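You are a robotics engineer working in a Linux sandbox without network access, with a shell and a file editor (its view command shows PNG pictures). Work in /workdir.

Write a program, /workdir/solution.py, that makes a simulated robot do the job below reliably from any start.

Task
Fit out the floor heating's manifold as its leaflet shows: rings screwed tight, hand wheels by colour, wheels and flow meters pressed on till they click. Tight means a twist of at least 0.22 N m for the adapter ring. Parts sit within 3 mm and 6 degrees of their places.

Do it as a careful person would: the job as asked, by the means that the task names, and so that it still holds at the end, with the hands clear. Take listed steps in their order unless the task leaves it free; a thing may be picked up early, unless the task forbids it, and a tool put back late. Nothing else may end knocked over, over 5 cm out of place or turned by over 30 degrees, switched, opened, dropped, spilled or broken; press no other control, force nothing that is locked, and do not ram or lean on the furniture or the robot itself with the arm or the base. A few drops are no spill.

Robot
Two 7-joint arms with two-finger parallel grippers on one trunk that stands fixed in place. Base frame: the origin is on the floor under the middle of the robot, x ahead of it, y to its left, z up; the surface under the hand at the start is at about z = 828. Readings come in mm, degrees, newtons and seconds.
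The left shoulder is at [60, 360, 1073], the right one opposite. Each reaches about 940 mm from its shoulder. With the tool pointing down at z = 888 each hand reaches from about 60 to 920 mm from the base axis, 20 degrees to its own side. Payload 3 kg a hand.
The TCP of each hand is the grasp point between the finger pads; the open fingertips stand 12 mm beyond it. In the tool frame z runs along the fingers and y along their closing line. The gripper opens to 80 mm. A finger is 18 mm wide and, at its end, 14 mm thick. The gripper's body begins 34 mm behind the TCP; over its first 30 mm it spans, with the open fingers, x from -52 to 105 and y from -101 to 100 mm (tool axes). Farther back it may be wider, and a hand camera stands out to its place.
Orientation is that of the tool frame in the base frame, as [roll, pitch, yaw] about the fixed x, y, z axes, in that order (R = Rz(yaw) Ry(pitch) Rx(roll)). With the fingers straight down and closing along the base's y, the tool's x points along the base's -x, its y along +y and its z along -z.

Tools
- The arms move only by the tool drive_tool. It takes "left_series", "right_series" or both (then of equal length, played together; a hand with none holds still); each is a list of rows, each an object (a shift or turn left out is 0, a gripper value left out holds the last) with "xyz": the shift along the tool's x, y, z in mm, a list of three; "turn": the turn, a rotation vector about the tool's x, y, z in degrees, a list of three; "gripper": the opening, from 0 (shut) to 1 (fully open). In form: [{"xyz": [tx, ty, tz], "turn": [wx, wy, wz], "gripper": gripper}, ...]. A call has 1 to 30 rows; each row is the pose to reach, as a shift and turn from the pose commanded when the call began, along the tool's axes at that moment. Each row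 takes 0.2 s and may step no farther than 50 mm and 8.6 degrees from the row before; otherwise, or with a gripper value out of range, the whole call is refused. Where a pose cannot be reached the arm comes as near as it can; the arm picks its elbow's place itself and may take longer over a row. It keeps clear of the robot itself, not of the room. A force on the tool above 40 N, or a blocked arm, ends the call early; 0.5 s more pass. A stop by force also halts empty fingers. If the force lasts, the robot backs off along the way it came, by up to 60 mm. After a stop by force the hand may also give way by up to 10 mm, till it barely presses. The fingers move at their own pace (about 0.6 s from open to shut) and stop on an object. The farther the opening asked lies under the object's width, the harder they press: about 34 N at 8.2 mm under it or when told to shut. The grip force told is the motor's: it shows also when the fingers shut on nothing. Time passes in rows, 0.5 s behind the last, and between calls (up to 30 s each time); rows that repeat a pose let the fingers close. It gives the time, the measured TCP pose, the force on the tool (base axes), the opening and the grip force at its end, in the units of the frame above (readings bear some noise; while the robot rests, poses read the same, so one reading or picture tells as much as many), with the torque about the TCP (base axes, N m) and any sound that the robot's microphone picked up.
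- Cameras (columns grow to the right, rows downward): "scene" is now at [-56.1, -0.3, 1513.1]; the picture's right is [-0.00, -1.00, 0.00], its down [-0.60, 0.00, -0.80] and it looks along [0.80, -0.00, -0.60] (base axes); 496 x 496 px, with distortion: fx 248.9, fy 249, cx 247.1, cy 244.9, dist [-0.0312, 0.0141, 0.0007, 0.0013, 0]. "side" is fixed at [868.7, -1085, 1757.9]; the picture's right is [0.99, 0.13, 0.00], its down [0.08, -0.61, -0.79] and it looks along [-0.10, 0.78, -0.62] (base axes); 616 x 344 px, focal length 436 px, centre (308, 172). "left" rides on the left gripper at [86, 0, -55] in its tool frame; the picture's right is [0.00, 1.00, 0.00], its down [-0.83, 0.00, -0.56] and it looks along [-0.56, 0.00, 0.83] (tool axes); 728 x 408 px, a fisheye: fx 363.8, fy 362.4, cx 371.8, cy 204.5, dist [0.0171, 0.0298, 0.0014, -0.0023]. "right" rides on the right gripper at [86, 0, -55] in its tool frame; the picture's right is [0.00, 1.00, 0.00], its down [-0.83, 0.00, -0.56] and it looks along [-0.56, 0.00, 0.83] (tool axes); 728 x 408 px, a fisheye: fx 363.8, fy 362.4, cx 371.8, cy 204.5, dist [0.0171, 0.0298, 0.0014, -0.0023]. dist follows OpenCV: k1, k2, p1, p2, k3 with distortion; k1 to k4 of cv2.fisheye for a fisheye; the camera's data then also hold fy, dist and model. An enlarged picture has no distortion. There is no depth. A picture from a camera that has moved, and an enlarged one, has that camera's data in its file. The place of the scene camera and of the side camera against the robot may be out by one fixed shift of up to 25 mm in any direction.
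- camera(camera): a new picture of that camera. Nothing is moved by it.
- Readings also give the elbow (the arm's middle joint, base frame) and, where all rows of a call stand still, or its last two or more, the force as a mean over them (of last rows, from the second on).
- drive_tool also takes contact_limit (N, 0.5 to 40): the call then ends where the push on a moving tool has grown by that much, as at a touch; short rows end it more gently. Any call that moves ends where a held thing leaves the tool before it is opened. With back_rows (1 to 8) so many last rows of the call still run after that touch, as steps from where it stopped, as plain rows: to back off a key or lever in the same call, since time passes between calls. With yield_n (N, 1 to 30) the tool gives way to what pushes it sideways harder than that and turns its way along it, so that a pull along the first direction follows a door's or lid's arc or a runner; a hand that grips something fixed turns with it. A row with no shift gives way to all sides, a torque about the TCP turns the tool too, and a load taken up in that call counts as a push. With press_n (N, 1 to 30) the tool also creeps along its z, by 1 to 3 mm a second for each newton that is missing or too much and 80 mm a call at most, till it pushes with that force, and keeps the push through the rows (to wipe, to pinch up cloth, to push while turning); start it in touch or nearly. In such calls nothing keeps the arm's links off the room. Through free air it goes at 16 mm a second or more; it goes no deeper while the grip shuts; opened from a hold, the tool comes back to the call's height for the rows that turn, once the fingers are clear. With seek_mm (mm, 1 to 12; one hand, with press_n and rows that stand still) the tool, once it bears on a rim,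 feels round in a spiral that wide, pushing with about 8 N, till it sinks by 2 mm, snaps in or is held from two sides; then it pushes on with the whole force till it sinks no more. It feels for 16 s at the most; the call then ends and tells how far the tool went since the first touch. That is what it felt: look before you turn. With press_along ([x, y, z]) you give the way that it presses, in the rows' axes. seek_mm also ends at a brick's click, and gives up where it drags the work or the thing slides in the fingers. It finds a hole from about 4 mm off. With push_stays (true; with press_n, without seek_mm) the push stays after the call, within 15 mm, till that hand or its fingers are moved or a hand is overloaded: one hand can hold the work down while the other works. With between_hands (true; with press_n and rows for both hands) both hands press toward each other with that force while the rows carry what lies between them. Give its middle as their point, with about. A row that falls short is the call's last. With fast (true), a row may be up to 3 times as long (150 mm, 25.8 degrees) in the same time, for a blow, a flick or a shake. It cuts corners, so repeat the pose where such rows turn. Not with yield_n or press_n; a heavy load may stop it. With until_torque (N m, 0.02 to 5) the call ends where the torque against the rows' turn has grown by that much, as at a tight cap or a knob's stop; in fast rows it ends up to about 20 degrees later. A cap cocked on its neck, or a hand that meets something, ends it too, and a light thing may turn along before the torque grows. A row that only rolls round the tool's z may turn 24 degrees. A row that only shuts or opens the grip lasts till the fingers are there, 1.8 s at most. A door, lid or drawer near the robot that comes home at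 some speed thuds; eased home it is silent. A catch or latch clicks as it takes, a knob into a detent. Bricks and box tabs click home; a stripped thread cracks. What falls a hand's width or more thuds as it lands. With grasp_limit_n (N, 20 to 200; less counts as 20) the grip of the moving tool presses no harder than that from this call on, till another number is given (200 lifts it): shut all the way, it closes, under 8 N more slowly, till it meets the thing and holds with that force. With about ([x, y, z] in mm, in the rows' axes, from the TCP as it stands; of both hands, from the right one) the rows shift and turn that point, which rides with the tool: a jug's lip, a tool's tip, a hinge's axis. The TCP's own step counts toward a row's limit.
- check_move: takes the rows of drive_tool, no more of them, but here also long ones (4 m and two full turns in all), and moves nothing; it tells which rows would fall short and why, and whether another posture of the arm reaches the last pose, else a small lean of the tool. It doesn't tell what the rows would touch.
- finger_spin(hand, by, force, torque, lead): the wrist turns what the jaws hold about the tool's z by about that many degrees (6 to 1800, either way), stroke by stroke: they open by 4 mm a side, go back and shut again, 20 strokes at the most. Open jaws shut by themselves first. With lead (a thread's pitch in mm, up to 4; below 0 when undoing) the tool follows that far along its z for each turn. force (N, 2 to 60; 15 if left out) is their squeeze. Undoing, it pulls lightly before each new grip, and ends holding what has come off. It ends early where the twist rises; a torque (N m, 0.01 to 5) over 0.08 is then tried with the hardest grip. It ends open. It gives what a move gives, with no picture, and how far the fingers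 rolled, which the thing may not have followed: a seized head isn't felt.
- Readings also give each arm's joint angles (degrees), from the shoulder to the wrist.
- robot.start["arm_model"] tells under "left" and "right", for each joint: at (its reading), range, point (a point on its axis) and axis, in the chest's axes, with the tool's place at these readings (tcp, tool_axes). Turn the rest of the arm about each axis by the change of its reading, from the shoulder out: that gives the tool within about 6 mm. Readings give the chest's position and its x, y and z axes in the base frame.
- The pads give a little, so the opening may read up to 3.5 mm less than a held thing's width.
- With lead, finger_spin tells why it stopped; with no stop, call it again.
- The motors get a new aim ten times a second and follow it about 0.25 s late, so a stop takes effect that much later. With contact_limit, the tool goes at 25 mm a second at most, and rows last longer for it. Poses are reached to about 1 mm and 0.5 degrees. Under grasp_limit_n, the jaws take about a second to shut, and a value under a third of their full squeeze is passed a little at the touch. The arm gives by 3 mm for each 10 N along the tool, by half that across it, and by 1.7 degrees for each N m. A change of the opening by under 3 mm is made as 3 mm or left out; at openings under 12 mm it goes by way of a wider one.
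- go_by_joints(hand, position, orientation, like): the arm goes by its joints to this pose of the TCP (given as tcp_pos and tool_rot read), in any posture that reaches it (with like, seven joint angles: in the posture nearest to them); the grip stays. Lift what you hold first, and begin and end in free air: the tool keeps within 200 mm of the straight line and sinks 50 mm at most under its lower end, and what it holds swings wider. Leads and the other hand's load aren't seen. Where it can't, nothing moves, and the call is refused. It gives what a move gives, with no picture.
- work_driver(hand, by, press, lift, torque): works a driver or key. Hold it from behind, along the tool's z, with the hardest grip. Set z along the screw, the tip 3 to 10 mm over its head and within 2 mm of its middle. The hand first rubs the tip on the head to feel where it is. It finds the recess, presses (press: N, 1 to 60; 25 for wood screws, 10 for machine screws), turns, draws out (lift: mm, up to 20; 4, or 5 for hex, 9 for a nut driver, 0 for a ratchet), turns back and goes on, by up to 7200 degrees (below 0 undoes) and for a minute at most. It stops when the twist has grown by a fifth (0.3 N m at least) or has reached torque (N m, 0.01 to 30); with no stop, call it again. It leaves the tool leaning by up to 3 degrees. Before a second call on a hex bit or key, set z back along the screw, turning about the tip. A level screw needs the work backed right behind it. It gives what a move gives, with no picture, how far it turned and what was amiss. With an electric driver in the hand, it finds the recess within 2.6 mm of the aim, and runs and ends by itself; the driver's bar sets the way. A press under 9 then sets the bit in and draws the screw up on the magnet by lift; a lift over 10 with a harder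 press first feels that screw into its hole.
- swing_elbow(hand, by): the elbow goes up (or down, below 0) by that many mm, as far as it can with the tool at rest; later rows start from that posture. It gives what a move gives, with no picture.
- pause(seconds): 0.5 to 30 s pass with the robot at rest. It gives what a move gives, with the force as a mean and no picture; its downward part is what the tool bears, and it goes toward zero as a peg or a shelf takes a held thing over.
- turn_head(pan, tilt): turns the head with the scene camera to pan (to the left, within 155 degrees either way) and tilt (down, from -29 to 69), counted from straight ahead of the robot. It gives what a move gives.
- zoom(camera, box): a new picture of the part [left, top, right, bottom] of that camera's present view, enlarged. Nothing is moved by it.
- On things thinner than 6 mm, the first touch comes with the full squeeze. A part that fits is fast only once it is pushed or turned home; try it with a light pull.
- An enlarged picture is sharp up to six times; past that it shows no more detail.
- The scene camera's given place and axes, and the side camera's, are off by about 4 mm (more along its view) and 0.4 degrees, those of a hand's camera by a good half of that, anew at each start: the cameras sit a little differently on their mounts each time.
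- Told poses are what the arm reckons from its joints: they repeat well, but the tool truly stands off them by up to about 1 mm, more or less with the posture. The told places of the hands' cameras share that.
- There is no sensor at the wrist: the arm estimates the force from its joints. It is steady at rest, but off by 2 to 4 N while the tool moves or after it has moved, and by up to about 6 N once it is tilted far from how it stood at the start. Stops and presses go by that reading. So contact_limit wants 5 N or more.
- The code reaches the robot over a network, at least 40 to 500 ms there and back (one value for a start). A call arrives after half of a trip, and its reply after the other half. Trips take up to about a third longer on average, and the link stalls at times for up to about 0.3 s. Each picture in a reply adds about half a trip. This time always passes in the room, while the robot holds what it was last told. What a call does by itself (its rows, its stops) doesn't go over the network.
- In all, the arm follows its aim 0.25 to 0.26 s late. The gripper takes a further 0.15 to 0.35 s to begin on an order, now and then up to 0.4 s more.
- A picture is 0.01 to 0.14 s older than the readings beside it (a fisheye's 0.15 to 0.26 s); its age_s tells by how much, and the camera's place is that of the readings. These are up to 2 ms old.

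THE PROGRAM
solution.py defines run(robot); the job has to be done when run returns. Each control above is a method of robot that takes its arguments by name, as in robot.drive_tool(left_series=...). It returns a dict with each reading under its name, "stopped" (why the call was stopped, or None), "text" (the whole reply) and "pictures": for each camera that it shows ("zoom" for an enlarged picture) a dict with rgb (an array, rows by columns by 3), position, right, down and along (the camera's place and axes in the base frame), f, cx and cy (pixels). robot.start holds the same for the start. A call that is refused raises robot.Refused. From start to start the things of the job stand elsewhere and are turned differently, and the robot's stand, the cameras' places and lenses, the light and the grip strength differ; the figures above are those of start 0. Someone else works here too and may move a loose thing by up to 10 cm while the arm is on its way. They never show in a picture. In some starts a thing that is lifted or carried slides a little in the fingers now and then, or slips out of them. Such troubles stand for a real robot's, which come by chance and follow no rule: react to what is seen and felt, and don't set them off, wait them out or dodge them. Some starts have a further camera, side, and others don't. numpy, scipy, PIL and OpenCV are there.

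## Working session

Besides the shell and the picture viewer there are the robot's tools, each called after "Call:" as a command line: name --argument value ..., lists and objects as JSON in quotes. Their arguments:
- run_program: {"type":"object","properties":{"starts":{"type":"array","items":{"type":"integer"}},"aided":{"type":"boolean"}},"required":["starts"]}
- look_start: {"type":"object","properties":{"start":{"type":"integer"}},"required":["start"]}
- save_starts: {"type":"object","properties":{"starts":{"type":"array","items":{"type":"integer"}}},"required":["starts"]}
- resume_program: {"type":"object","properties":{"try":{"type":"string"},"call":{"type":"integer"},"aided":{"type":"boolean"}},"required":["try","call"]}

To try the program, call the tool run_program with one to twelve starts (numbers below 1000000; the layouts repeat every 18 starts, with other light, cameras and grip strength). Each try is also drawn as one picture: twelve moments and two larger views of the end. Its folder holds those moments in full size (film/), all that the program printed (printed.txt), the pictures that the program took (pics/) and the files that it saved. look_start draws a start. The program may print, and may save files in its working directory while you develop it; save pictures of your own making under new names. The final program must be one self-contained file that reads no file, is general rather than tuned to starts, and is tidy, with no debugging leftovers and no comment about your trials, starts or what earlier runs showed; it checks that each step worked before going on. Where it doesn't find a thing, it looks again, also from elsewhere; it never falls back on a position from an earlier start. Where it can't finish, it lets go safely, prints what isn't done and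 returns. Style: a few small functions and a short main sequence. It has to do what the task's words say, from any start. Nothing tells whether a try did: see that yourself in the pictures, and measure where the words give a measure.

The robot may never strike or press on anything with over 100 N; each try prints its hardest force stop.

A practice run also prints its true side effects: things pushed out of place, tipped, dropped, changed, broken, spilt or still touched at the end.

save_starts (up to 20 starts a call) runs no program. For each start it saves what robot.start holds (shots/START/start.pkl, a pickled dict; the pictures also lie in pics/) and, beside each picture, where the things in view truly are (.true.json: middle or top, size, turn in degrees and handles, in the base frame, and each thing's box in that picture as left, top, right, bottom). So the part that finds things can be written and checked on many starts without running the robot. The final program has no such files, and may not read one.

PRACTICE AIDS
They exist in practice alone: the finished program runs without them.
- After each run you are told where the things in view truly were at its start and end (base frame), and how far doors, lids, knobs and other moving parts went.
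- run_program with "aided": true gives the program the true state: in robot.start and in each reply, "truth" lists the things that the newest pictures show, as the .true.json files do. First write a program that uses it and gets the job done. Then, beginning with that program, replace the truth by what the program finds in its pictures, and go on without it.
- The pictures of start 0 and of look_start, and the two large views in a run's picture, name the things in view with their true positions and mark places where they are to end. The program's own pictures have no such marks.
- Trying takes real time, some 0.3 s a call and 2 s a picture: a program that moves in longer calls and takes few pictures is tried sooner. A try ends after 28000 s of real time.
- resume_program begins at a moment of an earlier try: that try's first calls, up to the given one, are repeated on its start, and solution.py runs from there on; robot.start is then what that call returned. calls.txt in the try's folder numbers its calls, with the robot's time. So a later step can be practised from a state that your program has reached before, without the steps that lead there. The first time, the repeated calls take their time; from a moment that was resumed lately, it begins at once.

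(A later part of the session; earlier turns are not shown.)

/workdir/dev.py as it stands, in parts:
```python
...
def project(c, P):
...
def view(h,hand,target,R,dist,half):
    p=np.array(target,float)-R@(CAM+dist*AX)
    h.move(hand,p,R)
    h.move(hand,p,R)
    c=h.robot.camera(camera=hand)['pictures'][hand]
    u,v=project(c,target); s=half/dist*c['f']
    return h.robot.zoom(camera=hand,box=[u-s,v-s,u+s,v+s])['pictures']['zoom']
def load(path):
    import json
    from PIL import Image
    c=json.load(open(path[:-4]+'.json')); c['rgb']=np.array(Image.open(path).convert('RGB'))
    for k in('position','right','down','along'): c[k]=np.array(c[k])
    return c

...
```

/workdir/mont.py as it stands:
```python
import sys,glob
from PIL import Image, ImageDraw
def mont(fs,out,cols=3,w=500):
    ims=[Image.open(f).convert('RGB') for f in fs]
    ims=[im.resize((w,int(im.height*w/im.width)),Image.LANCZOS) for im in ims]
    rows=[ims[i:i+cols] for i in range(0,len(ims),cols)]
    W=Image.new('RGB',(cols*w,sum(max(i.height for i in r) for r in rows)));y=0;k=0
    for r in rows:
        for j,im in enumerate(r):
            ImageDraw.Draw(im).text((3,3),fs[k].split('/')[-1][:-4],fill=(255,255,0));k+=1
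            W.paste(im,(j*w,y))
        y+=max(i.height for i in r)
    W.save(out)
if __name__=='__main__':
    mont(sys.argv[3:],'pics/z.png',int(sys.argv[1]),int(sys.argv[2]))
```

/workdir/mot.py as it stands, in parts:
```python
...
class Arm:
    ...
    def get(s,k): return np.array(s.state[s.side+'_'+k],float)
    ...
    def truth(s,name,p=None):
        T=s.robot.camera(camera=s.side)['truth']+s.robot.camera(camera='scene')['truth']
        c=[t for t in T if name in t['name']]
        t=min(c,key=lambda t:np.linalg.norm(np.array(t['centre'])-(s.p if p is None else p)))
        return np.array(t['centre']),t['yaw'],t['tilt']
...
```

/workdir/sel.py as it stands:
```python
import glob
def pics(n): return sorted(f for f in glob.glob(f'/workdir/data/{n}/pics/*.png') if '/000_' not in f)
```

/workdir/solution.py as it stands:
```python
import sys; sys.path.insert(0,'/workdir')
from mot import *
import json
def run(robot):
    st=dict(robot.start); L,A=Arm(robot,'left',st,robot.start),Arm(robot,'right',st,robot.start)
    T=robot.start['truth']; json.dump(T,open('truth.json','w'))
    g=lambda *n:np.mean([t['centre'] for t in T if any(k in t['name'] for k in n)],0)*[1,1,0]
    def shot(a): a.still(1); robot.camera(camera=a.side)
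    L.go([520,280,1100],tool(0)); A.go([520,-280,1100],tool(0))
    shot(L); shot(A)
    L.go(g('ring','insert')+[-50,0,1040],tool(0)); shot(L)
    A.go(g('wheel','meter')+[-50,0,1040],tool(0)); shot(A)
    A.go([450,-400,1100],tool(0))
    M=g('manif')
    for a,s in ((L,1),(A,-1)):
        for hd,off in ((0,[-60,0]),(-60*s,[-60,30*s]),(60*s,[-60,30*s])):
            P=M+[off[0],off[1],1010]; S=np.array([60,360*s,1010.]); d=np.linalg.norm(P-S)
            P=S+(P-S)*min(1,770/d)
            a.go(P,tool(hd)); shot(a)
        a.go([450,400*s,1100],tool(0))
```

View /workdir/pics/z.png

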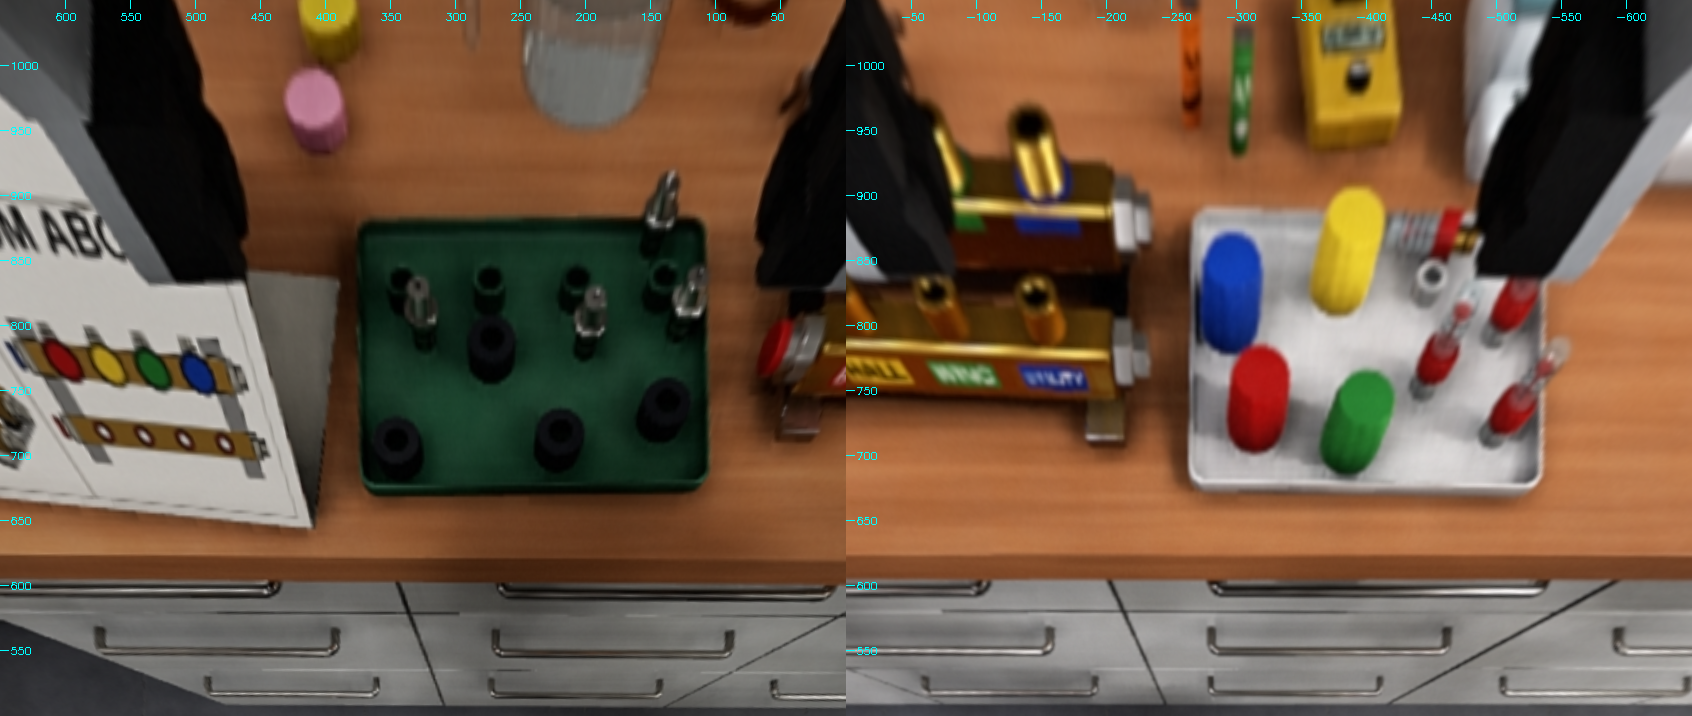

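View /workdir/start0/pics/000_side.png

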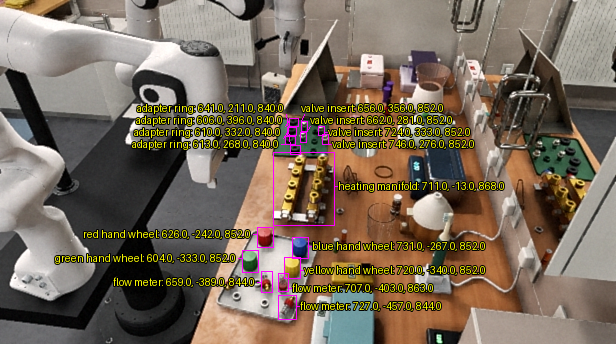

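```bash
cd /workdir
ls runs/00[5-9]*/pics runs/01[0-3]*/pics | grep -v json | tr '\n' ' '
```

```text
runs/005_start4/pics: 000_left.png 000_right.png 000_scene.png 000_side.png 005_left.png 006_zoom.png 009_left.png 010_zoom.png 017_left.png 018_zoom.png 020_left.png 021_zoom.png 024_left.png 025_zoom.png 028_left.png 037_left.png 038_zoom.png 045_left.png 046_zoom.png 049_left.png 050_zoom.png 051_left.png 053_left.png 055_left.png 058_left.png 059_left.png 060_zoom.png  runs/006_start4/pics: 029_left.png 034_left.png 041_left.png 042_zoom.png 049_left.png 050_zoom.png 052_left.png 053_zoom.png 054_left.png 057_left.png 059_left.png 061_left.png 064_left.png 065_left.png 066_zoom.png 068_left.png 069_zoom.png  runs/007_start4/pics: 030_left.png 034_left.png 037_left.png 039_left.png 044_left.png 047_left.png 048_zoom.png 055_left.png 056_zoom.png 058_left.png 059_zoom.png 060_left.png 063_left.png 066_left.png 069_left.png 072_left.png 075_left.png 076_left.png 077_zoom.png 079_left.png 080_zoom.png  runs/008_start4/pics: 081_zoom.png 087_right.png 092_right.png 094_right.png 095_zoom.png 097_right.png 103_right.png 104_zoom.png 105_right.png 107_right.png 121_right.png 122_right.png 123_zoom.png 126_right.png 127_right.png 128_zoom.png  runs/009_start4/pics: 076_left.png 083_right.png 084_scene.png 089_right.png 090_scene.png 098_right.png 099_zoom.png 100_right.png 101_scene.png 103_right.png 104_scene.png 120_right.png 121_scene.png 122_right.png 123_zoom.png  runs/010_start4/pics: 077_left.png 085_right.png 086_scene.png 091_right.png 092_scene.png 101_right.png 102_scene.png 103_right.png 104_scene.png 106_right.png 107_scene.png 122_right.png 123_scene.png 124_right.png 125_zoom.png 128_right.png 129_scene.png 130_right.png 131_zoom.png  runs/011_start14/pics: 000_left.png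 000_right.png 000_scene.png 000_side.png 008_right.png 009_scene.png 015_right.png 016_scene.png 018_right.png 019_scene.png 021_right.png 022_scene.png 024_right.png 025_scene.png 028_right.png 032_left.png 033_zoom.png 034_left.png 035_zoom.png 038_left.png 039_zoom.png  runs/012_start4/pics: 070_left.png 075_left.png 078_left.png 080_left.png 082_left.png 084_left.png 086_left.png 088_left.png 091_left.png 093_left.png 095_left.png 097_left.png 099_left.png 101_left.png 104_left.png 106_left.png 108_left.png 110_left.png 112_left.png 114_left.png 116_left.png 119_left.png 121_left.png 123_left.png 125_left.png 127_left.png 129_left.png 132_left.png 134_left.png 136_left.png 138_left.png  runs/013_start4/pics: 071_left.png 075_left.png 078_left.png 081_left.png 084_left.png 087_left.png 090_left.png 093_left.png 096_left.png 099_left.png 102_left.png 105_left.png 
```

```bash
cd /workdir && python3 mont.py 2 728 runs/005_start4/pics/{005,009,017,024}_left.png runs/007_start4/pics/{047,055}_left.png runs/010_start4/pics/{103,124}_right.png
```

```text
(no output)
```

View /workdir/pics/z.png

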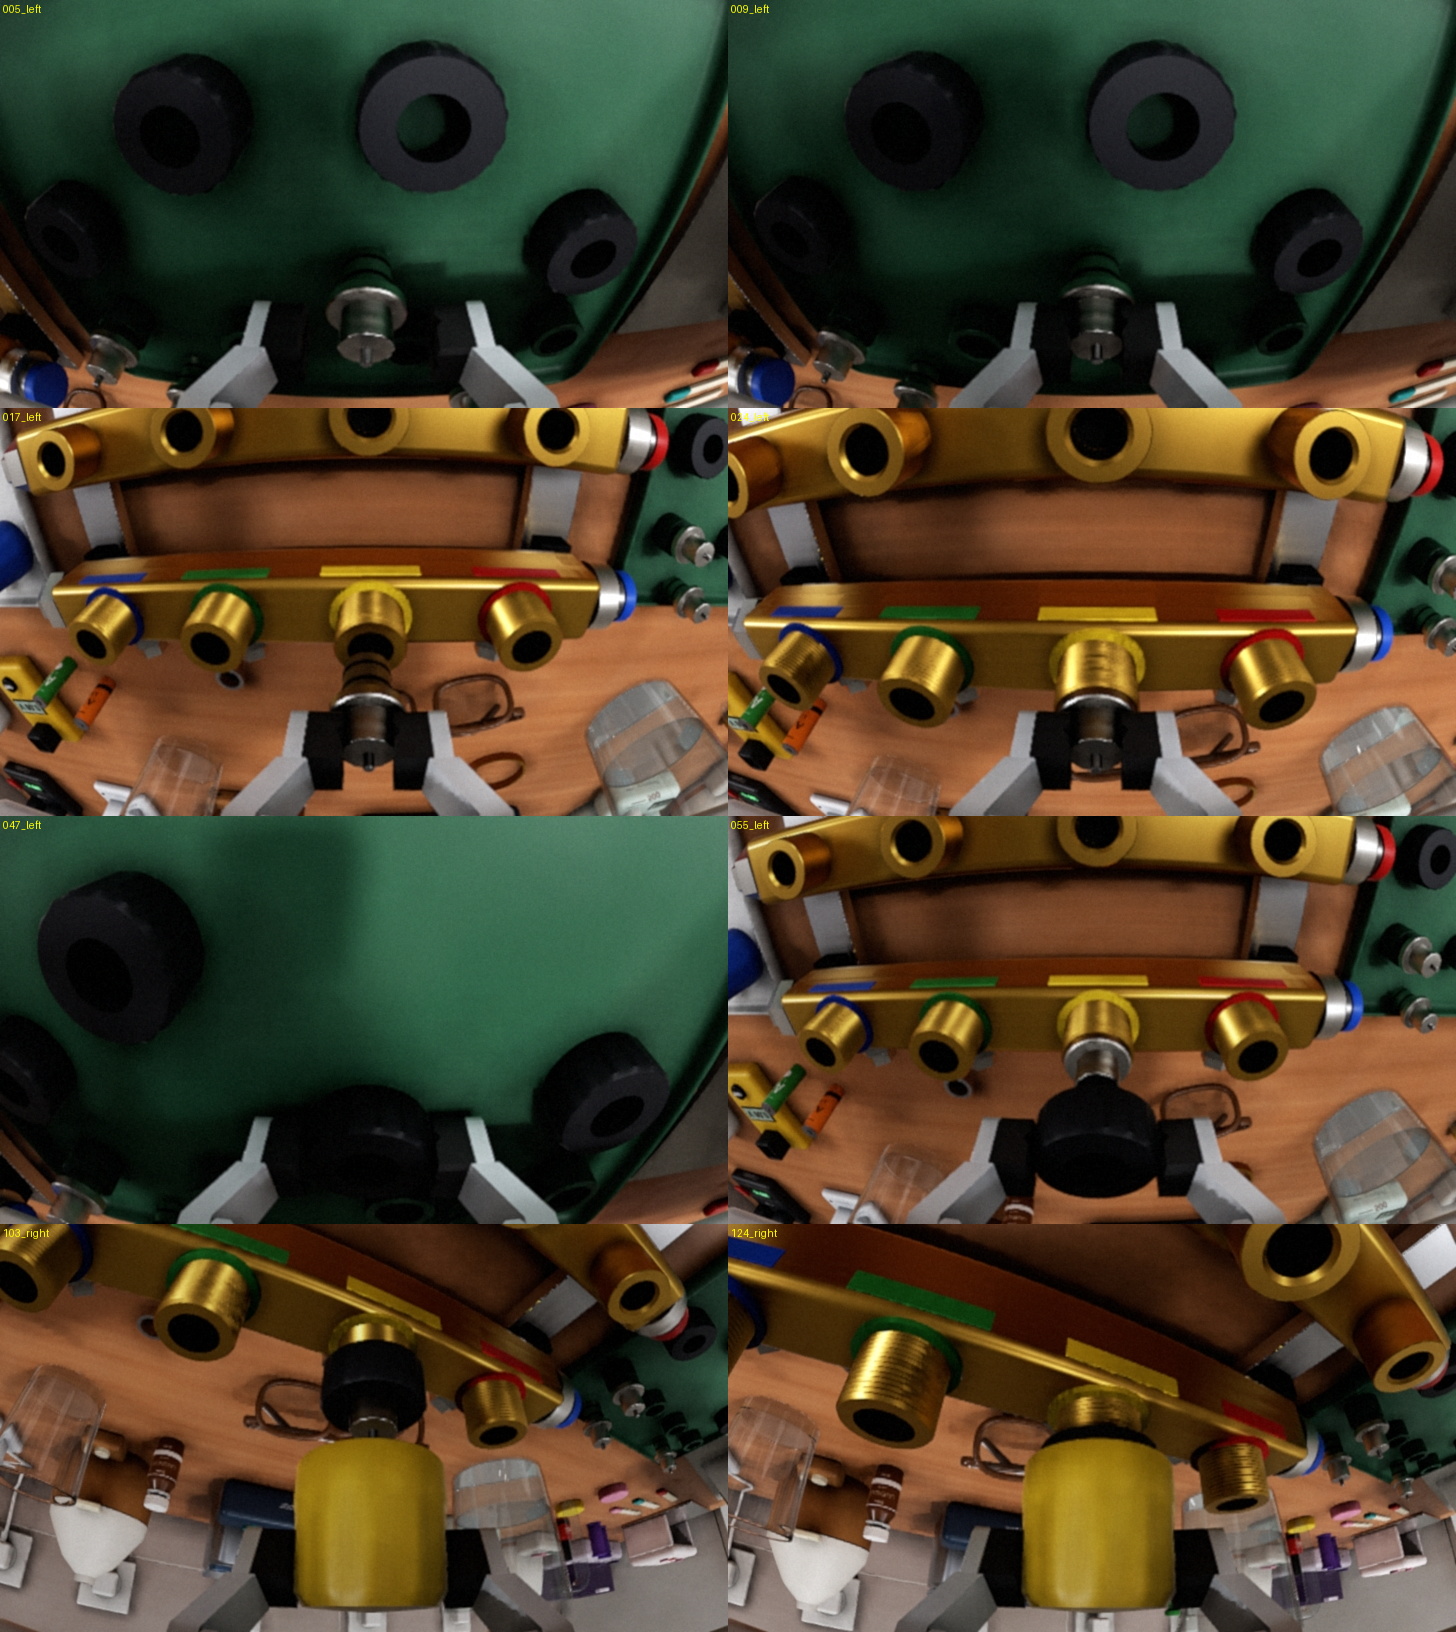

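```bash
cd /workdir && cat > stat.py <<'E'
from sel import *; from dev import *; import cv2,json,collections
S=collections.defaultdict(list)
def add(k,c,P):
    uv=project(c,P); 
    if not(5<uv[0]<722 and 5<uv[1]<300): return
    rgb=cv2.GaussianBlur(c['rgb'].astype(np.float32)/255,(0,0),1); hsv=cv2.cvtColor(rgb,cv2.COLOR_RGB2HSV)
    S[k].append(hsv[int(uv[1]+.5),int(uv[0]+.5)])
for n in range(18):
    T=json.load(open(f'data/{n}/truth.json')); p=pics(n); L,R=load(p[2]),load(p[3])
    for t in T:
        c=np.array(t['centre']); nm=t['name']
        if 'wheel' in nm: add(nm,R,c); add(nm,R,c+[0,0,15])
        if 'ring' in nm: add('ring',L,c+[0,12,8]); add('ring',L,c+[-12,0,8]); add('green tray',L,c+[-3,30,-8]); add('green tray',L,c+[-3,-30,-8])
        if 'insert' in nm: add('insert top',L,c+[0,4,16]); add('flange',L,c+[-3,10,3]); add('insert side',L,c+[-7,0,10])
        if 'meter' in nm and t['tilt']==0: add('collar',R,c+[-12,0,-10]); add('tube',R,c+[0,0,28])
        if 'manif' in nm:
            M=load(p[4]); add('wood',M,c*[1,1,0]+[-100,0,828]); add('wood',M,c*[1,1,0]+[-100,60,828]); add('brass',M,c+[-36,0,0]); add('brass',M,c+[41,0,17])
        if 'green' in nm: add('white tray',R,c+[30,38,-20])
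for k,v in S.items():
    v=np.array(v); v[:,0]=np.where(v[:,0]>300,v[:,0]-360,v[:,0])
    print(f'{k:18s}',len(v),*[np.round(np.percentile(v[:,i],[2,15,50,85,98]),2 if i else 0) for i in range(3)])
E
mv stat.py cstat.py; python3 cstat.py; python3 -c "import cv2,scipy,numpy;print(cv2.__version__,scipy.__version__,numpy.__version__)"; cat data/0/pics/019_left.json
```

```text
wood               36 [23. 24. 26. 28. 29.] [0.54 0.57 0.6  0.65 0.7 ] [0.56 0.61 0.73 0.79 0.86]
brass              35 [33. 35. 36. 38. 39.] [0.87 0.88 0.9  0.92 0.93] [0.23 0.29 0.34 0.38 0.43]
insert top         72 [ 24.  28.  39.  56. 118.] [0.06 0.1  0.2  0.27 0.48] [0.22 0.34 0.4  0.47 0.56]
flange             72 [ 29.  38.  62. 130. 146.] [0.06 0.12 0.22 0.38 0.69] [0.05 0.19 0.32 0.4  0.55]
insert side        72 [ 31.  41.  67.  95. 120.] [0.05 0.1  0.18 0.28 0.49] [0.09 0.15 0.33 0.61 0.76]
ring               144 [-31.  -2. 128. 228. 256.] [0.02 0.05 0.1  0.19 0.25] [0.04 0.06 0.12 0.19 0.22]
green tray         144 [ 80. 132. 137. 147. 151.] [0.4  0.44 0.5  0.64 0.79] [0.04 0.11 0.25 0.34 0.4 ]
red hand wheel     36 [0. 1. 1. 2. 2.] [0.84 0.84 0.87 0.89 0.91] [0.6  0.67 0.74 0.79 0.81]
collar             25 [0. 1. 2. 3. 5.] [0.57 0.78 0.87 0.91 0.92] [0.35 0.39 0.52 0.63 0.66]
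tube               25 [-20.   5.  16.  45. 167.] [0.03 0.06 0.19 0.39 0.44] [0.45 0.5  0.61 0.7  0.75]
yellow hand wheel  36 [47. 49. 52. 53. 55.] [0.76 0.78 0.8  0.83 0.84] [0.75 0.85 0.91 0.97 0.99]
green hand wheel   36 [120. 121. 123. 126. 127.] [0.64 0.65 0.66 0.69 0.7 ] [0.42 0.48 0.53 0.59 0.6 ]
white tray         18 [ 12.  20.  31.  67. 171.] [0.02 0.05 0.11 0.18 0.23] [0.26 0.38 0.6  0.71 0.8 ]
blue hand wheel    36 [222. 222. 223. 224. 224.] [0.85 0.86 0.87 0.89 0.91] [0.57 0.6  0.67 0.73 0.74]
4.12.0 1.16.1 2.3.5
{"position": [566.7, -12.8, 1065.7], "right": [-0.0006, 1.0, -0.0006], "down": [0.8264, 0.0009, 0.5632], "along": [0.5632, -0.0001, -0.8264], "f": 363.8, "cx": 371.8, "cy": 204.5, "fy": 362.4, "dist": [0.0171, 0.0298, 0.0014, -0.0023], "model": "fisheye", "age_s": 0.245}
```

```bash
mkdir -p /workdir/src && cd /workdir && cat > src/1_base.py <<'E'
"""Fit out a floor heating manifold: valve inserts, adapter rings, hand wheels, flow meters.

Lengths are in mm, angles in degrees, places in the robot's base frame.
"""
import itertools
from dataclasses import dataclass, replace

import cv2
import numpy as np
from scipy.optimize import least_squares
from scipy.spatial.transform import Rotation

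X, Y, UP = np.eye(3)
FLAT = np.array([1.0, 1.0, 0.0])


class Trouble(Exception):
    """A step did not work out."""


def unit(v):
    return v / (np.linalg.norm(v, axis=-1, keepdims=True) + 1e-12)


def turn(axis, degrees):
    x, y, z = axis
    cross = np.array([[0, -z, y], [z, 0, -x], [-y, x, 0]])
    angle = np.radians(degrees)
    return np.eye(3) + np.sin(angle) * cross + (1 - np.cos(angle)) * cross @ cross


def rotation(vector):
    return Rotation.from_rotvec(vector, degrees=True).as_matrix()


def rotation_vector(matrix):
    return Rotation.from_matrix(matrix).as_rotvec(degrees=True)


def swing(a, b):
    """The rotation vector of the shortest turn from direction a to direction b."""
    axis = np.cross(a, b)
    sine = np.linalg.norm(axis)
    return (axis / sine if sine > 1e-9 else X) * np.degrees(np.arctan2(sine, a @ b))


def bearing(v):
    return np.degrees(np.arctan2(v[1], v[0]))


def tool_axes(heading, lean=0.0):
    """Fingers down, tips leaning along the heading; the camera is on the side it comes from."""
    return turn(UP, heading) @ np.diag([-1.0, 1.0, -1.0]) @ turn(Y, -lean)


# ------------------------------------------------------------------------------- the things

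@dataclass(frozen=True)
class Shape:
    """A round thing. Bands: (from, to, radius, radius, colour). Lines: (height, radius)."""
    name: str
    colour: str
    bands: tuple
    lines: tuple = ()
    bore: tuple = (0, None)

    @property
    def height(self):
        return self.bands[-1][1]

    @property
    def radius(self):
        return max(max(band[2:4]) for band in self.bands)

    def radius_at(self, h):
        heights = [v for band in self.bands for v in (band[0], band[1] - 1e-6)]
        return np.interp(h, heights, [r for band in self.bands for r in band[2:4]], -1, -1)


INSERT = Shape("valve insert", "steel",
               ((0, 20, 7.8, 7.8, None), (20, 23, 11.8, 11.8, "steel"), (23, 36, 7.7, 7.7, "steel"),
                (36, 41, 1.5, 1.5, "steel")))
RING = Shape("adapter ring", "black", ((0, 16, 17.6, 17.6, "black"),), bore=(8.5, None))
METER = Shape("flow meter", "red",
              ((0, 14, 6.5, 6.5, "brass"), (14, 29, 12.4, 12.4, "red"), (29, 63, 8, 8, None)))
WHEELS = {colour: Shape(colour + " hand wheel", colour,
                        ((0, 35, 21.4, 20, colour), (35, 40, 20, 18, colour)))
          for colour in ("red", "yellow", "green", "blue")}
SPIGOT = Shape("spigot", None, ((0, 16, 13, 13, "brass"),), bore=(8.3, "bore"))
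SOCKET = Shape("socket", None, ((0, 16, 12, 12, "brass"),), bore=(7, "bore"))


@dataclass(eq=False)
class Part:
    """A round thing at a place: the middle of its lower end and the direction to its upper."""
    shape: Shape
    foot: np.ndarray
    axis: np.ndarray
    score: float = 0.0

    def at(self, height):
        return self.foot + height * self.axis

    @property
    def middle(self):
        return self.at(self.shape.height / 2)

    def moved(self, matrix, shift):
        return replace(self, foot=matrix @ self.foot + shift, axis=matrix @ self.axis)

E
cat > src/2_vision.py <<'E'

# ----------------------------------------------------------------------------------- seeing

COLOURS = {  # hue, its tolerance, range of saturation, range of brightness
    "red": (1, 11, 0.6, 2, 0.07, 2), "yellow": (52, 9, 0.58, 2, 0.25, 2),
    "green": (124, 22, 0.45, 2, 0.12, 2), "blue": (223, 25, 0.5, 2, 0.07, 2),
    "brass": (38, 15, 0.62, 2, 0.1, 2), "bore": (0, 999, -1, 2, -1, 0.1),
    "black": (0, 999, -1, 0.24, -1, 0.26), "steel": (0, 999, -1, 0.32, 0.2, 2),
    "wood": (24, 9, 0.38, 0.76, 0.1, 2),
    "green tray": (140, 30, 0.25, 2, -1, 2), "white tray": (0, 999, -1, 0.28, 0.3, 2)}


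def blur(image, sigma):
    return cv2.GaussianBlur(image, (0, 0), sigma) if sigma else image


def above(value, limit, softness):
    return np.clip(0.5 + (value - limit) / softness, 0, 1)


class View:
    """A picture with its camera; `fix` is a shift and a turn of the camera along its own axes."""

    def __init__(self, picture, fix=np.zeros(6)):
        self.picture = picture
        self.rgb = np.asarray(picture["rgb"], np.float32) / 255
        self.maps = {}
        self.mount(fix)

    def mount(self, fix):
        axes = np.array([self.picture[key] for key in ("right", "down", "along")], float)
        self.eye = np.asarray(self.picture["position"], float) + fix[:3] @ axes
        self.axes = rotation(fix[3:]) @ axes

    def pixels(self, points):
        picture = self.picture
        x, y, z = np.moveaxis((points - self.eye) @ self.axes.T, -1, 0)
        k = picture.get("dist") or [0] * 5
        if picture.get("model") == "fisheye":
            r = np.sqrt(x * x + y * y) + 1e-9
            t = np.arctan2(r, z)
            s = t * t
            gain = t * (1 + s * (k[0] + s * (k[1] + s * (k[2] + s * k[3])))) / r
        else:
            z = np.maximum(z, 1.0)
            s = np.minimum((x * x + y * y) / (z * z), 3)
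            gain = (1 + s * (k[0] + s * (k[1] + s * k[4]))) / z
        return np.stack([picture["cx"] + picture["f"] * gain * x,
                         picture["cy"] + picture.get("fy", picture["f"]) * gain * y], -1)

    def shows(self, points, margin=3):
        uv = self.pixels(points)
        return np.all((uv > margin) & (uv < np.array(self.rgb.shape[1::-1]) - margin), -1)

    def map(self, name, sigma=0):
        """How much each pixel has of a colour; for "edges", the doubled direction of edges."""
        if (name, sigma) not in self.maps:
            self.maps[name, sigma] = (blur(self.map(name), sigma) if sigma else
                                      self.edges() if name == "edges" else self.colour(name))
        return self.maps[name, sigma]

    def colour(self, name):
        hue, spread, pale, vivid, dark, bright = COLOURS[name]
        h, s, v = cv2.split(cv2.cvtColor(blur(self.rgb, 1.0), cv2.COLOR_RGB2HSV))
        s = s * v / (v + 0.02)
        return (above(spread, abs((h - hue + 180) % 360 - 180), 6) * above(s, pale, 0.14)
                * above(vivid, s, 0.14) * above(v, dark, 0.08) * above(bright, v, 0.08))

    def edges(self):
        smooth = blur(self.rgb, 0.9)
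        gx, gy = (cv2.Sobel(smooth, -1, *order, scale=0.125) for order in ((1, 0), (0, 1)))
        xx, yy, xy = (gx * gx).sum(2), (gy * gy).sum(2), (gx * gy).sum(2)
        faint = 0.002 + 0.03 * blur(smooth.mean(2), 4)
        energy = np.sqrt((xx + yy + faint ** 2) * (blur(xx + yy, 2.5) + faint ** 2))
        return np.dstack([xx - yy, 2 * xy]) / energy[..., None]

    def sample(self, name, points, sigma=0):
        """The map's values at a grid (rows, columns, 3) of points."""
        uv = self.pixels(points).astype(np.float32)
        return cv2.remap(self.map(name, sigma), uv, None, cv2.INTER_LINEAR)


@dataclass
class Marks:
    """What a thing should look like: points on its edges, and points weighted by colour."""
    points: np.ndarray
    tangents: np.ndarray
    spots: dict


def cross_axes(axis, towards):
    side = np.cross(axis, towards)
    side = unit(side if side @ side > 1e-6 else np.cross(axis, X + 0.1 * Y))
    return side, np.cross(side, axis)


def cast(part, starts, directions, steps, shrink=0.0):
    """Height and radius at which rays first enter a part, whether they do, and where."""
    points = starts[:, None] + steps[:, None] * directions[:, None] - part.foot
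    h = points @ part.axis
    r = np.sqrt(np.maximum((points * points).sum(2) - h * h, 0))
    within = r < part.shape.radius_at(h) - shrink
    first = np.arange(len(h)), within.argmax(1)
    return h[first], r[first], within.any(1), points[first] + part.foot


def outline(part, eye):
    """Points and tangents of those edges of a part that can be seen from the eye."""
    shape, points, tangents = part.shape, [], []
    side, front = cross_axes(part.axis, eye - part.middle)
    circles = {(band[end], band[2 + end]) for band in shape.bands for end in (0, 1)}
    for h, r in circles | set(shape.lines) | {(shape.height, shape.bore[0])}:
        angles = np.linspace(0, 2 * np.pi, int(2.6 * r), endpoint=False)[:, None]
        points += [part.at(h) + r * (np.cos(angles) * front + np.sin(angles) * side)]
        tangents += [np.cos(angles) * side - np.sin(angles) * front]
    for (low, high, r0, r1, _), sign in itertools.product(shape.bands, (-1, 1)):
        cosine = min(r0 / max((eye - part.middle) @ front, 1e-6), 1)
        out = cosine * front + sign * np.sqrt(1 - cosine ** 2) * side
        a, b = part.at(low) + r0 * out, part.at(high) + r1 * out
        along = np.linalg.norm(np.cross(unit(a - eye), b - a))
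        share = ((np.arange(int(along / 2.2)) + 0.5) / max(int(along / 2.2), 1))[:, None]
        points += [a + share * (b - a)]
        tangents += [np.tile(unit(b - a), (len(share), 1))]
    points, tangents = np.vstack(points), np.vstack(tangents)
    hidden = cast(part, points, unit(eye - points), np.arange(0.8, 45, 1.5), 0.15)[2]
    return points[~hidden], tangents[~hidden]


def colour_spots(part, eye):
    """Points that should show a colour (weight > 0) or should not show the main one (< 0)."""
    shape, gaze = part.shape, unit(part.middle - eye)
    side, along = cross_axes(gaze, part.axis)
    step, reach = max(shape.radius / 6, 2), np.hypot(shape.height / 2, shape.radius)
    u, v = np.meshgrid(*(np.arange(-(size // step) - 3, size // step + 4) * step
                         for size in (shape.radius, reach)))
    plane = part.middle + u.reshape(-1, 1) * side + v.reshape(-1, 1) * along
    h, r, hit, points = cast(part, plane, unit(plane - eye), np.arange(-reach, reach, 1.2))
    colours = np.array([band[4] for band in shape.bands], object)[
        np.searchsorted([band[1] for band in shape.bands[:-1]], h)]
    colours[(h > shape.height - 1.3) & (r < shape.bore[0])] = shape.bore[1]
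    spots = {}
    for colour in set(colours[hit]) - {None}:
        own = hit & (colours == colour)
        weights = own / np.sum(hit & colours.astype(bool))
        if colour == shape.colour:
            near = cv2.dilate(own.reshape(u.shape).astype(np.uint8), np.ones((5, 5))).ravel()
            weights = weights - (near > hit) * ~hit / max(np.sum((near > 0) & ~hit), 1)
        spots[colour] = np.where(hit[:, None], points, plane)[weights != 0], weights[weights != 0]
    return spots


def marks_of(parts, eye):
    edges = [outline(part, eye) for part in parts]
    spots = {}
    for part in parts:
        for colour, (points, weights) in colour_spots(part, eye).items():
            spots.setdefault(colour, []).append(np.column_stack([points, weights / len(parts)]))
    return Marks(np.vstack([e[0] for e in edges]), np.vstack([e[1] for e in edges]),
                 {colour: np.vstack(rows) for colour, rows in spots.items()})


def likeness(view, marks, matrices, shifts, sigma=0):
    """How well the picture agrees with the marks, for each of many small moves of them."""
    def moved(points):
        return points @ matrices.transpose(0, 2, 1) + shifts[:, None]

    shown = view.shows(marks.points)
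    if shown.sum() < 12:
        return np.zeros(len(shifts))
    points, tangents = marks.points[shown], marks.tangents[shown]
    dx, dy = unit(view.pixels(points + 0.1 * tangents) - view.pixels(points)).T
    wanted = np.column_stack([dy * dy - dx * dx, -2 * dx * dy]) / len(points)
    score = np.einsum("ijk,jk->i", view.sample("edges", moved(points), sigma), wanted)
    for colour, rows in marks.spots.items():
        weights = rows[:, 3] / max(shown.mean(), 0.5)
        score += view.sample(colour, moved(rows[:, :3]), sigma) @ weights
    return score


def fit(view, marks, pivot, slides, turns=(), finest=0.15, stiffness=0.0):
    """Search, coarse to fine, the move of the marks that suits the picture best.

    Slides are vectors as long as the search is wide; turns likewise are rotation vectors about
    the pivot. Returns the move as matrix and shift, and its score.
    """
    slides, turns = np.reshape(slides, (-1, 3)), np.reshape(turns, (-1, 3))
    count, widest = len(slides) + len(turns), np.linalg.norm(slides, axis=1).max()
    half = 3 if count < 4 else 2
    grid = np.array(list(itertools.product(range(-half, half + 1), repeat=count))) / half
    scale = view.picture["f"] / np.linalg.norm(pivot - view.eye)
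    best, span = np.zeros(count), 1.0
    while True:
        tries, step = best + span * grid, span * widest / half
        matrices = rotation(tries[:, len(slides):] @ turns)
        shifts = pivot - matrices @ pivot + tries[:, :len(slides)] @ slides
        sigma = min((0, 1, 2, 4, 8), key=lambda s: abs(s - 0.4 * step * scale))
        scores = likeness(view, marks, matrices, shifts, sigma)
        k = np.argmax(scores - stiffness * (tries ** 2).sum(1))
        if step < finest:
            return matrices[k], shifts[k], scores[k]
        best, span = tries[k], span * (0.4 if half == 3 else 0.5)


def fit_part(view, part, slides, turns=(), **options):
    matrix, shift, score = fit(view, marks_of([part], view.eye), part.middle, slides, turns,
                               **options)
    return replace(part.moved(matrix, shift), score=score)

E
cat > build.py <<'E'
import glob,sys
def build(out='solution.py',extra=None,upto='9'):
    fs=[f for f in sorted(glob.glob('/workdir/src/[0-9]*.py')) if f.split('/')[-1][0]<=upto]
    s=''.join(open(f).read() for f in fs)
    if extra: s+='\n\n'+open(extra).read()
    open('/workdir/'+out,'w').write(s.rstrip('\n')+'\n')
if __name__=='__main__': build(*sys.argv[1:])
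E
cat > viz.py <<'E'
import build; build.build('S.py')
from S import *
from dev import load
from sel import pics
import json,time
from PIL import Image
def truth(n): return json.load(open(f'/workdir/data/{n}/truth.json'))
def overlay(view,things,centre=None,half=60,size=300,gain=True,txt=''):
    im=view.rgb.copy()
    if centre is None: u0,v0,k=0,0,size/728; W,H=size,int(408*k)
    else:
        u,v=view.pixels(np.array(centre,float)); r=half*view.picture['f']/np.linalg.norm(centre-view.eye); k=size/(2*r); u0,v0=u-r,v-r; W=H=size
    im=cv2.warpAffine(im,np.array([[k,0,-k*u0],[0,k,-k*v0]]),(W,H),flags=cv2.INTER_CUBIC)
    im=(np.clip(im,0,1)**(.7 if gain else 1)*255).astype(np.uint8)
    for t in things:
        P=outline(t,view.eye)[0] if isinstance(t,Part) else t
        for a,b in (view.pixels(P)-[u0,v0])*k:
            if 0<=a<W and 0<=b<H: cv2.circle(im,(int(a*16),int(b*16)),12,(0,255,255),-1,cv2.LINE_AA,4)
    for i,l in enumerate(txt.split('\n')): cv2.putText(im,l,(3,12+12*i),0,.4,(255,255,0))
    return im
def sheet(ims,cols,out='/workdir/pics/z.png'):
    h,w=max(i.shape[0] for i in ims),max(i.shape[1] for i in ims)
    W=np.zeros((h*((len(ims)+cols-1)//cols),w*cols,3),np.uint8)
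    for k,i in enumerate(ims): W[k//cols*h:k//cols*h+i.shape[0],k%cols*w:k%cols*w+i.shape[1]]=i
    Image.fromarray(W).save(out)
np.set_printoptions(precision=2,suppress=True,linewidth=170)
E
cat > t1.py <<'E'
from viz import *
ims=[]
for n in (0,4,13):
    m=truth(n)[0]; R=turn(UP,m['yaw']+90); c=np.array(m['centre'])*FLAT
    for f in (pics(n)[4],pics(n)[8]):
        v=View(load(f)); t=time.time()
        for sh,x,z,y in ((SPIGOT,41.5,892,31),(SOCKET,-36,868,-31)):
            p=Part(sh,c+R@[x,y,z],UP); q=fit_part(v,p,[6*X,6*Y])
            ims.append(overlay(v,[q],q.at(12),24,280,txt=f'{q.score:.2f} {q.foot-p.foot}'))
        print(time.time()-t)
sheet(ims,4)
E
python3 t1.py
```

```text
0.05205106735229492
0.0456538200378418
0.0450444221496582
0.043030738830566406
0.042669057846069336
0.04347109794616699
```

View /workdir/pics/z.png

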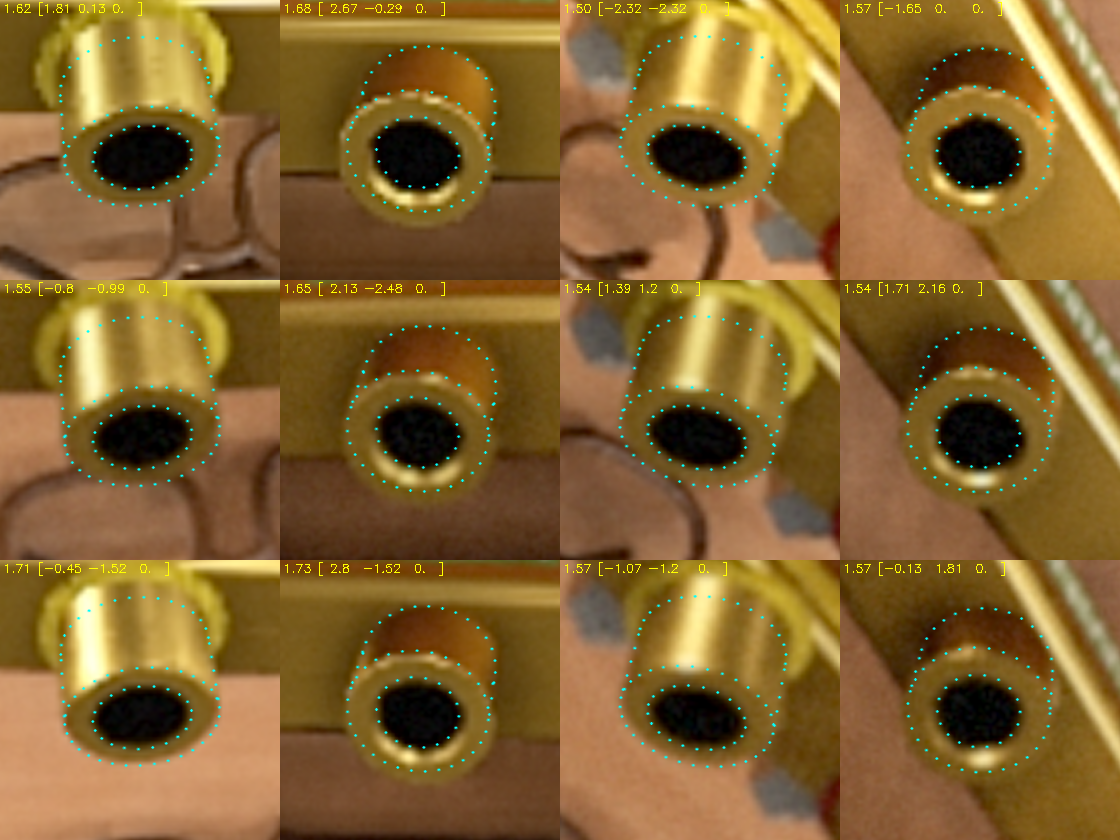

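```bash
cd /workdir && python3 - <<'E'
import re
s=open('src/1_base.py').read()
s=s.replace('''    """A round thing. Bands: (from, to, radius, radius, colour). Lines: (height, radius)."""''','''    """A round thing.

    Bands are (from, to, radius, radius, colour), lines drawn on it (height, radius), and the
    bore is (height, radius, colour).
    """''').replace('bore: tuple = (0, None)','bore: tuple = (0, 0, None)')
s=s.replace('bore=(8.5, None)','bore=(16, 8.5, None)').replace('bore=(8.3, "bore")','bore=(16, 8.3, "bore")').replace('((0, 16, 12, 12, "brass"),), bore=(7, "bore")','((0, 16, 12.5, 12.5, "brass"),), ((16, 9),), (13.5, 6.8, "bore")')
open('src/1_base.py','w').write(s)
s=open('src/2_vision.py').read()
s=s.replace('''    for h, r in circles | set(shape.lines) | {(shape.height, shape.bore[0])}:''','''    for h, r in [shape.bore[:2], *circles, *shape.lines]:''')
s=s.replace('''    points, tangents = np.vstack(points), np.vstack(tangents)
    hidden = cast(part, points, unit(eye - points), np.arange(0.8, 45, 1.5), 0.15)[2]
''','''    bore, points, tangents = len(points[0]), np.vstack(points), np.vstack(tangents)
    hidden = cast(part, points, unit(eye - points), np.arange(0.8, 45, 1.5), 0.15)[2]
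    hidden[:bore] = (eye - part.at(shape.height)) @ part.axis < 0
''')
s=s.replace('''    colours[(h > shape.height - 1.3) & (r < shape.bore[0])] = shape.bore[1]
''','''    rays, mouth = plane - eye, part.at(shape.bore[0]) - eye
    off = rays * (mouth @ part.axis / (rays @ part.axis + 1e-9))[:, None] - mouth
    colours[(np.linalg.norm(off, axis=1) < shape.bore[1]) & (mouth @ part.axis < 0)] = shape.bore[2]
''')
s=s.replace("h, r, hit, points = cast(","h, hit, points = cast(").replace("return h[first], r[first], within","return h[first], within").replace("0.15)[2]","0.15)[1]").replace("Height and radius at which rays first enter a part, whether they do, and where.","At which height rays first enter a part, whether they do, and where.")
s=s.replace("def likeness(view, marks, matrices, shifts, sigma=0):","def likeness(view, marks, matrices, shifts, sigma=0, colour_share=1.0):").replace("weights = rows[:, 3] / max","weights = colour_share * rows[:, 3] / max")
s=s.replace('''        scores = likeness(view, marks, matrices, shifts, sigma)
        k = np.argmax(scores - stiffness * (tries ** 2).sum(1))
        if step < finest:
            return matrices[k], shifts[k], scores[k]
''','''        scores = likeness(view, marks, matrices, shifts, sigma, min(step / 1.5, 1))
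        k = np.argmax(scores - stiffness * (tries ** 2).sum(1))
        if step < finest:
            return matrices[k], shifts[k], likeness(view, marks, matrices[[k]], shifts[[k]])[0]
''')
open('src/2_vision.py','w').write(s)
E
cat > t2.py <<'E'
from viz import *
from scipy.optimize import minimize
# edge response of single circles as function of (h,r), after fitting with the present model
def scan(items,hs,rs):
    out=np.zeros((len(hs),len(rs))); a=np.linspace(0,2*np.pi,60,endpoint=False)[:,None]
    for v,p in items:
        s,f=cross_axes(p.axis,v.eye-p.middle)
        for i,h in enumerate(hs):
            for j,r in enumerate(rs):
                m=Marks(p.at(h)+r*(np.cos(a)*f+np.sin(a)*s),np.cos(a)*s-np.sin(a)*f,{})
                out[i,j]+=likeness(v,m,np.eye(3)[None],np.zeros((1,3)))[0]
    return out/len(items)
if __name__=='__main__':
  for sh,x,z in ((SPIGOT,41.5,892),(SOCKET,-36,868)):
    items=[]
    for n in range(0,18,2):
        m=truth(n)[0]; R=turn(UP,m['yaw']+90); c=np.array(m['centre'])*FLAT
        for f in (pics(n)[4],pics(n)[5],pics(n)[8]):
            v=View(load(f))
            for y in (-31,31):
                q=fit_part(v,Part(sh,c+R@[x,y,z],UP),[6*X,6*Y])
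                if q.score>1.3: items.append((v,q))
    hs=np.arange(11,18.1,.5); rs=np.arange(5.5,14.1,.25)
    o=scan(items,hs,rs); print(sh.name,len(items),np.mean([q.score for v,q in items]))
    from scipy.ndimage import maximum_filter
    for i,j in zip(*np.where((o==maximum_filter(o,3))&(o>.15))): print('  h',hs[i],'r',rs[j],round(o[i,j],2))
E
python3 t2.py
```

```text
spigot 54 1.6660162503797464
  h 11.5 r 13.75 0.38
  h 16.0 r 8.25 1.32
  h 16.0 r 12.5 0.9
  h 18.0 r 10.0 0.82
socket 54 1.606584987055795
  h 11.5 r 12.0 0.55
  h 13.0 r 10.75 0.46
  h 13.5 r 7.25 1.22
  h 14.5 r 13.5 0.81
  h 16.0 r 8.75 0.95
  h 16.0 r 12.75 0.72
```

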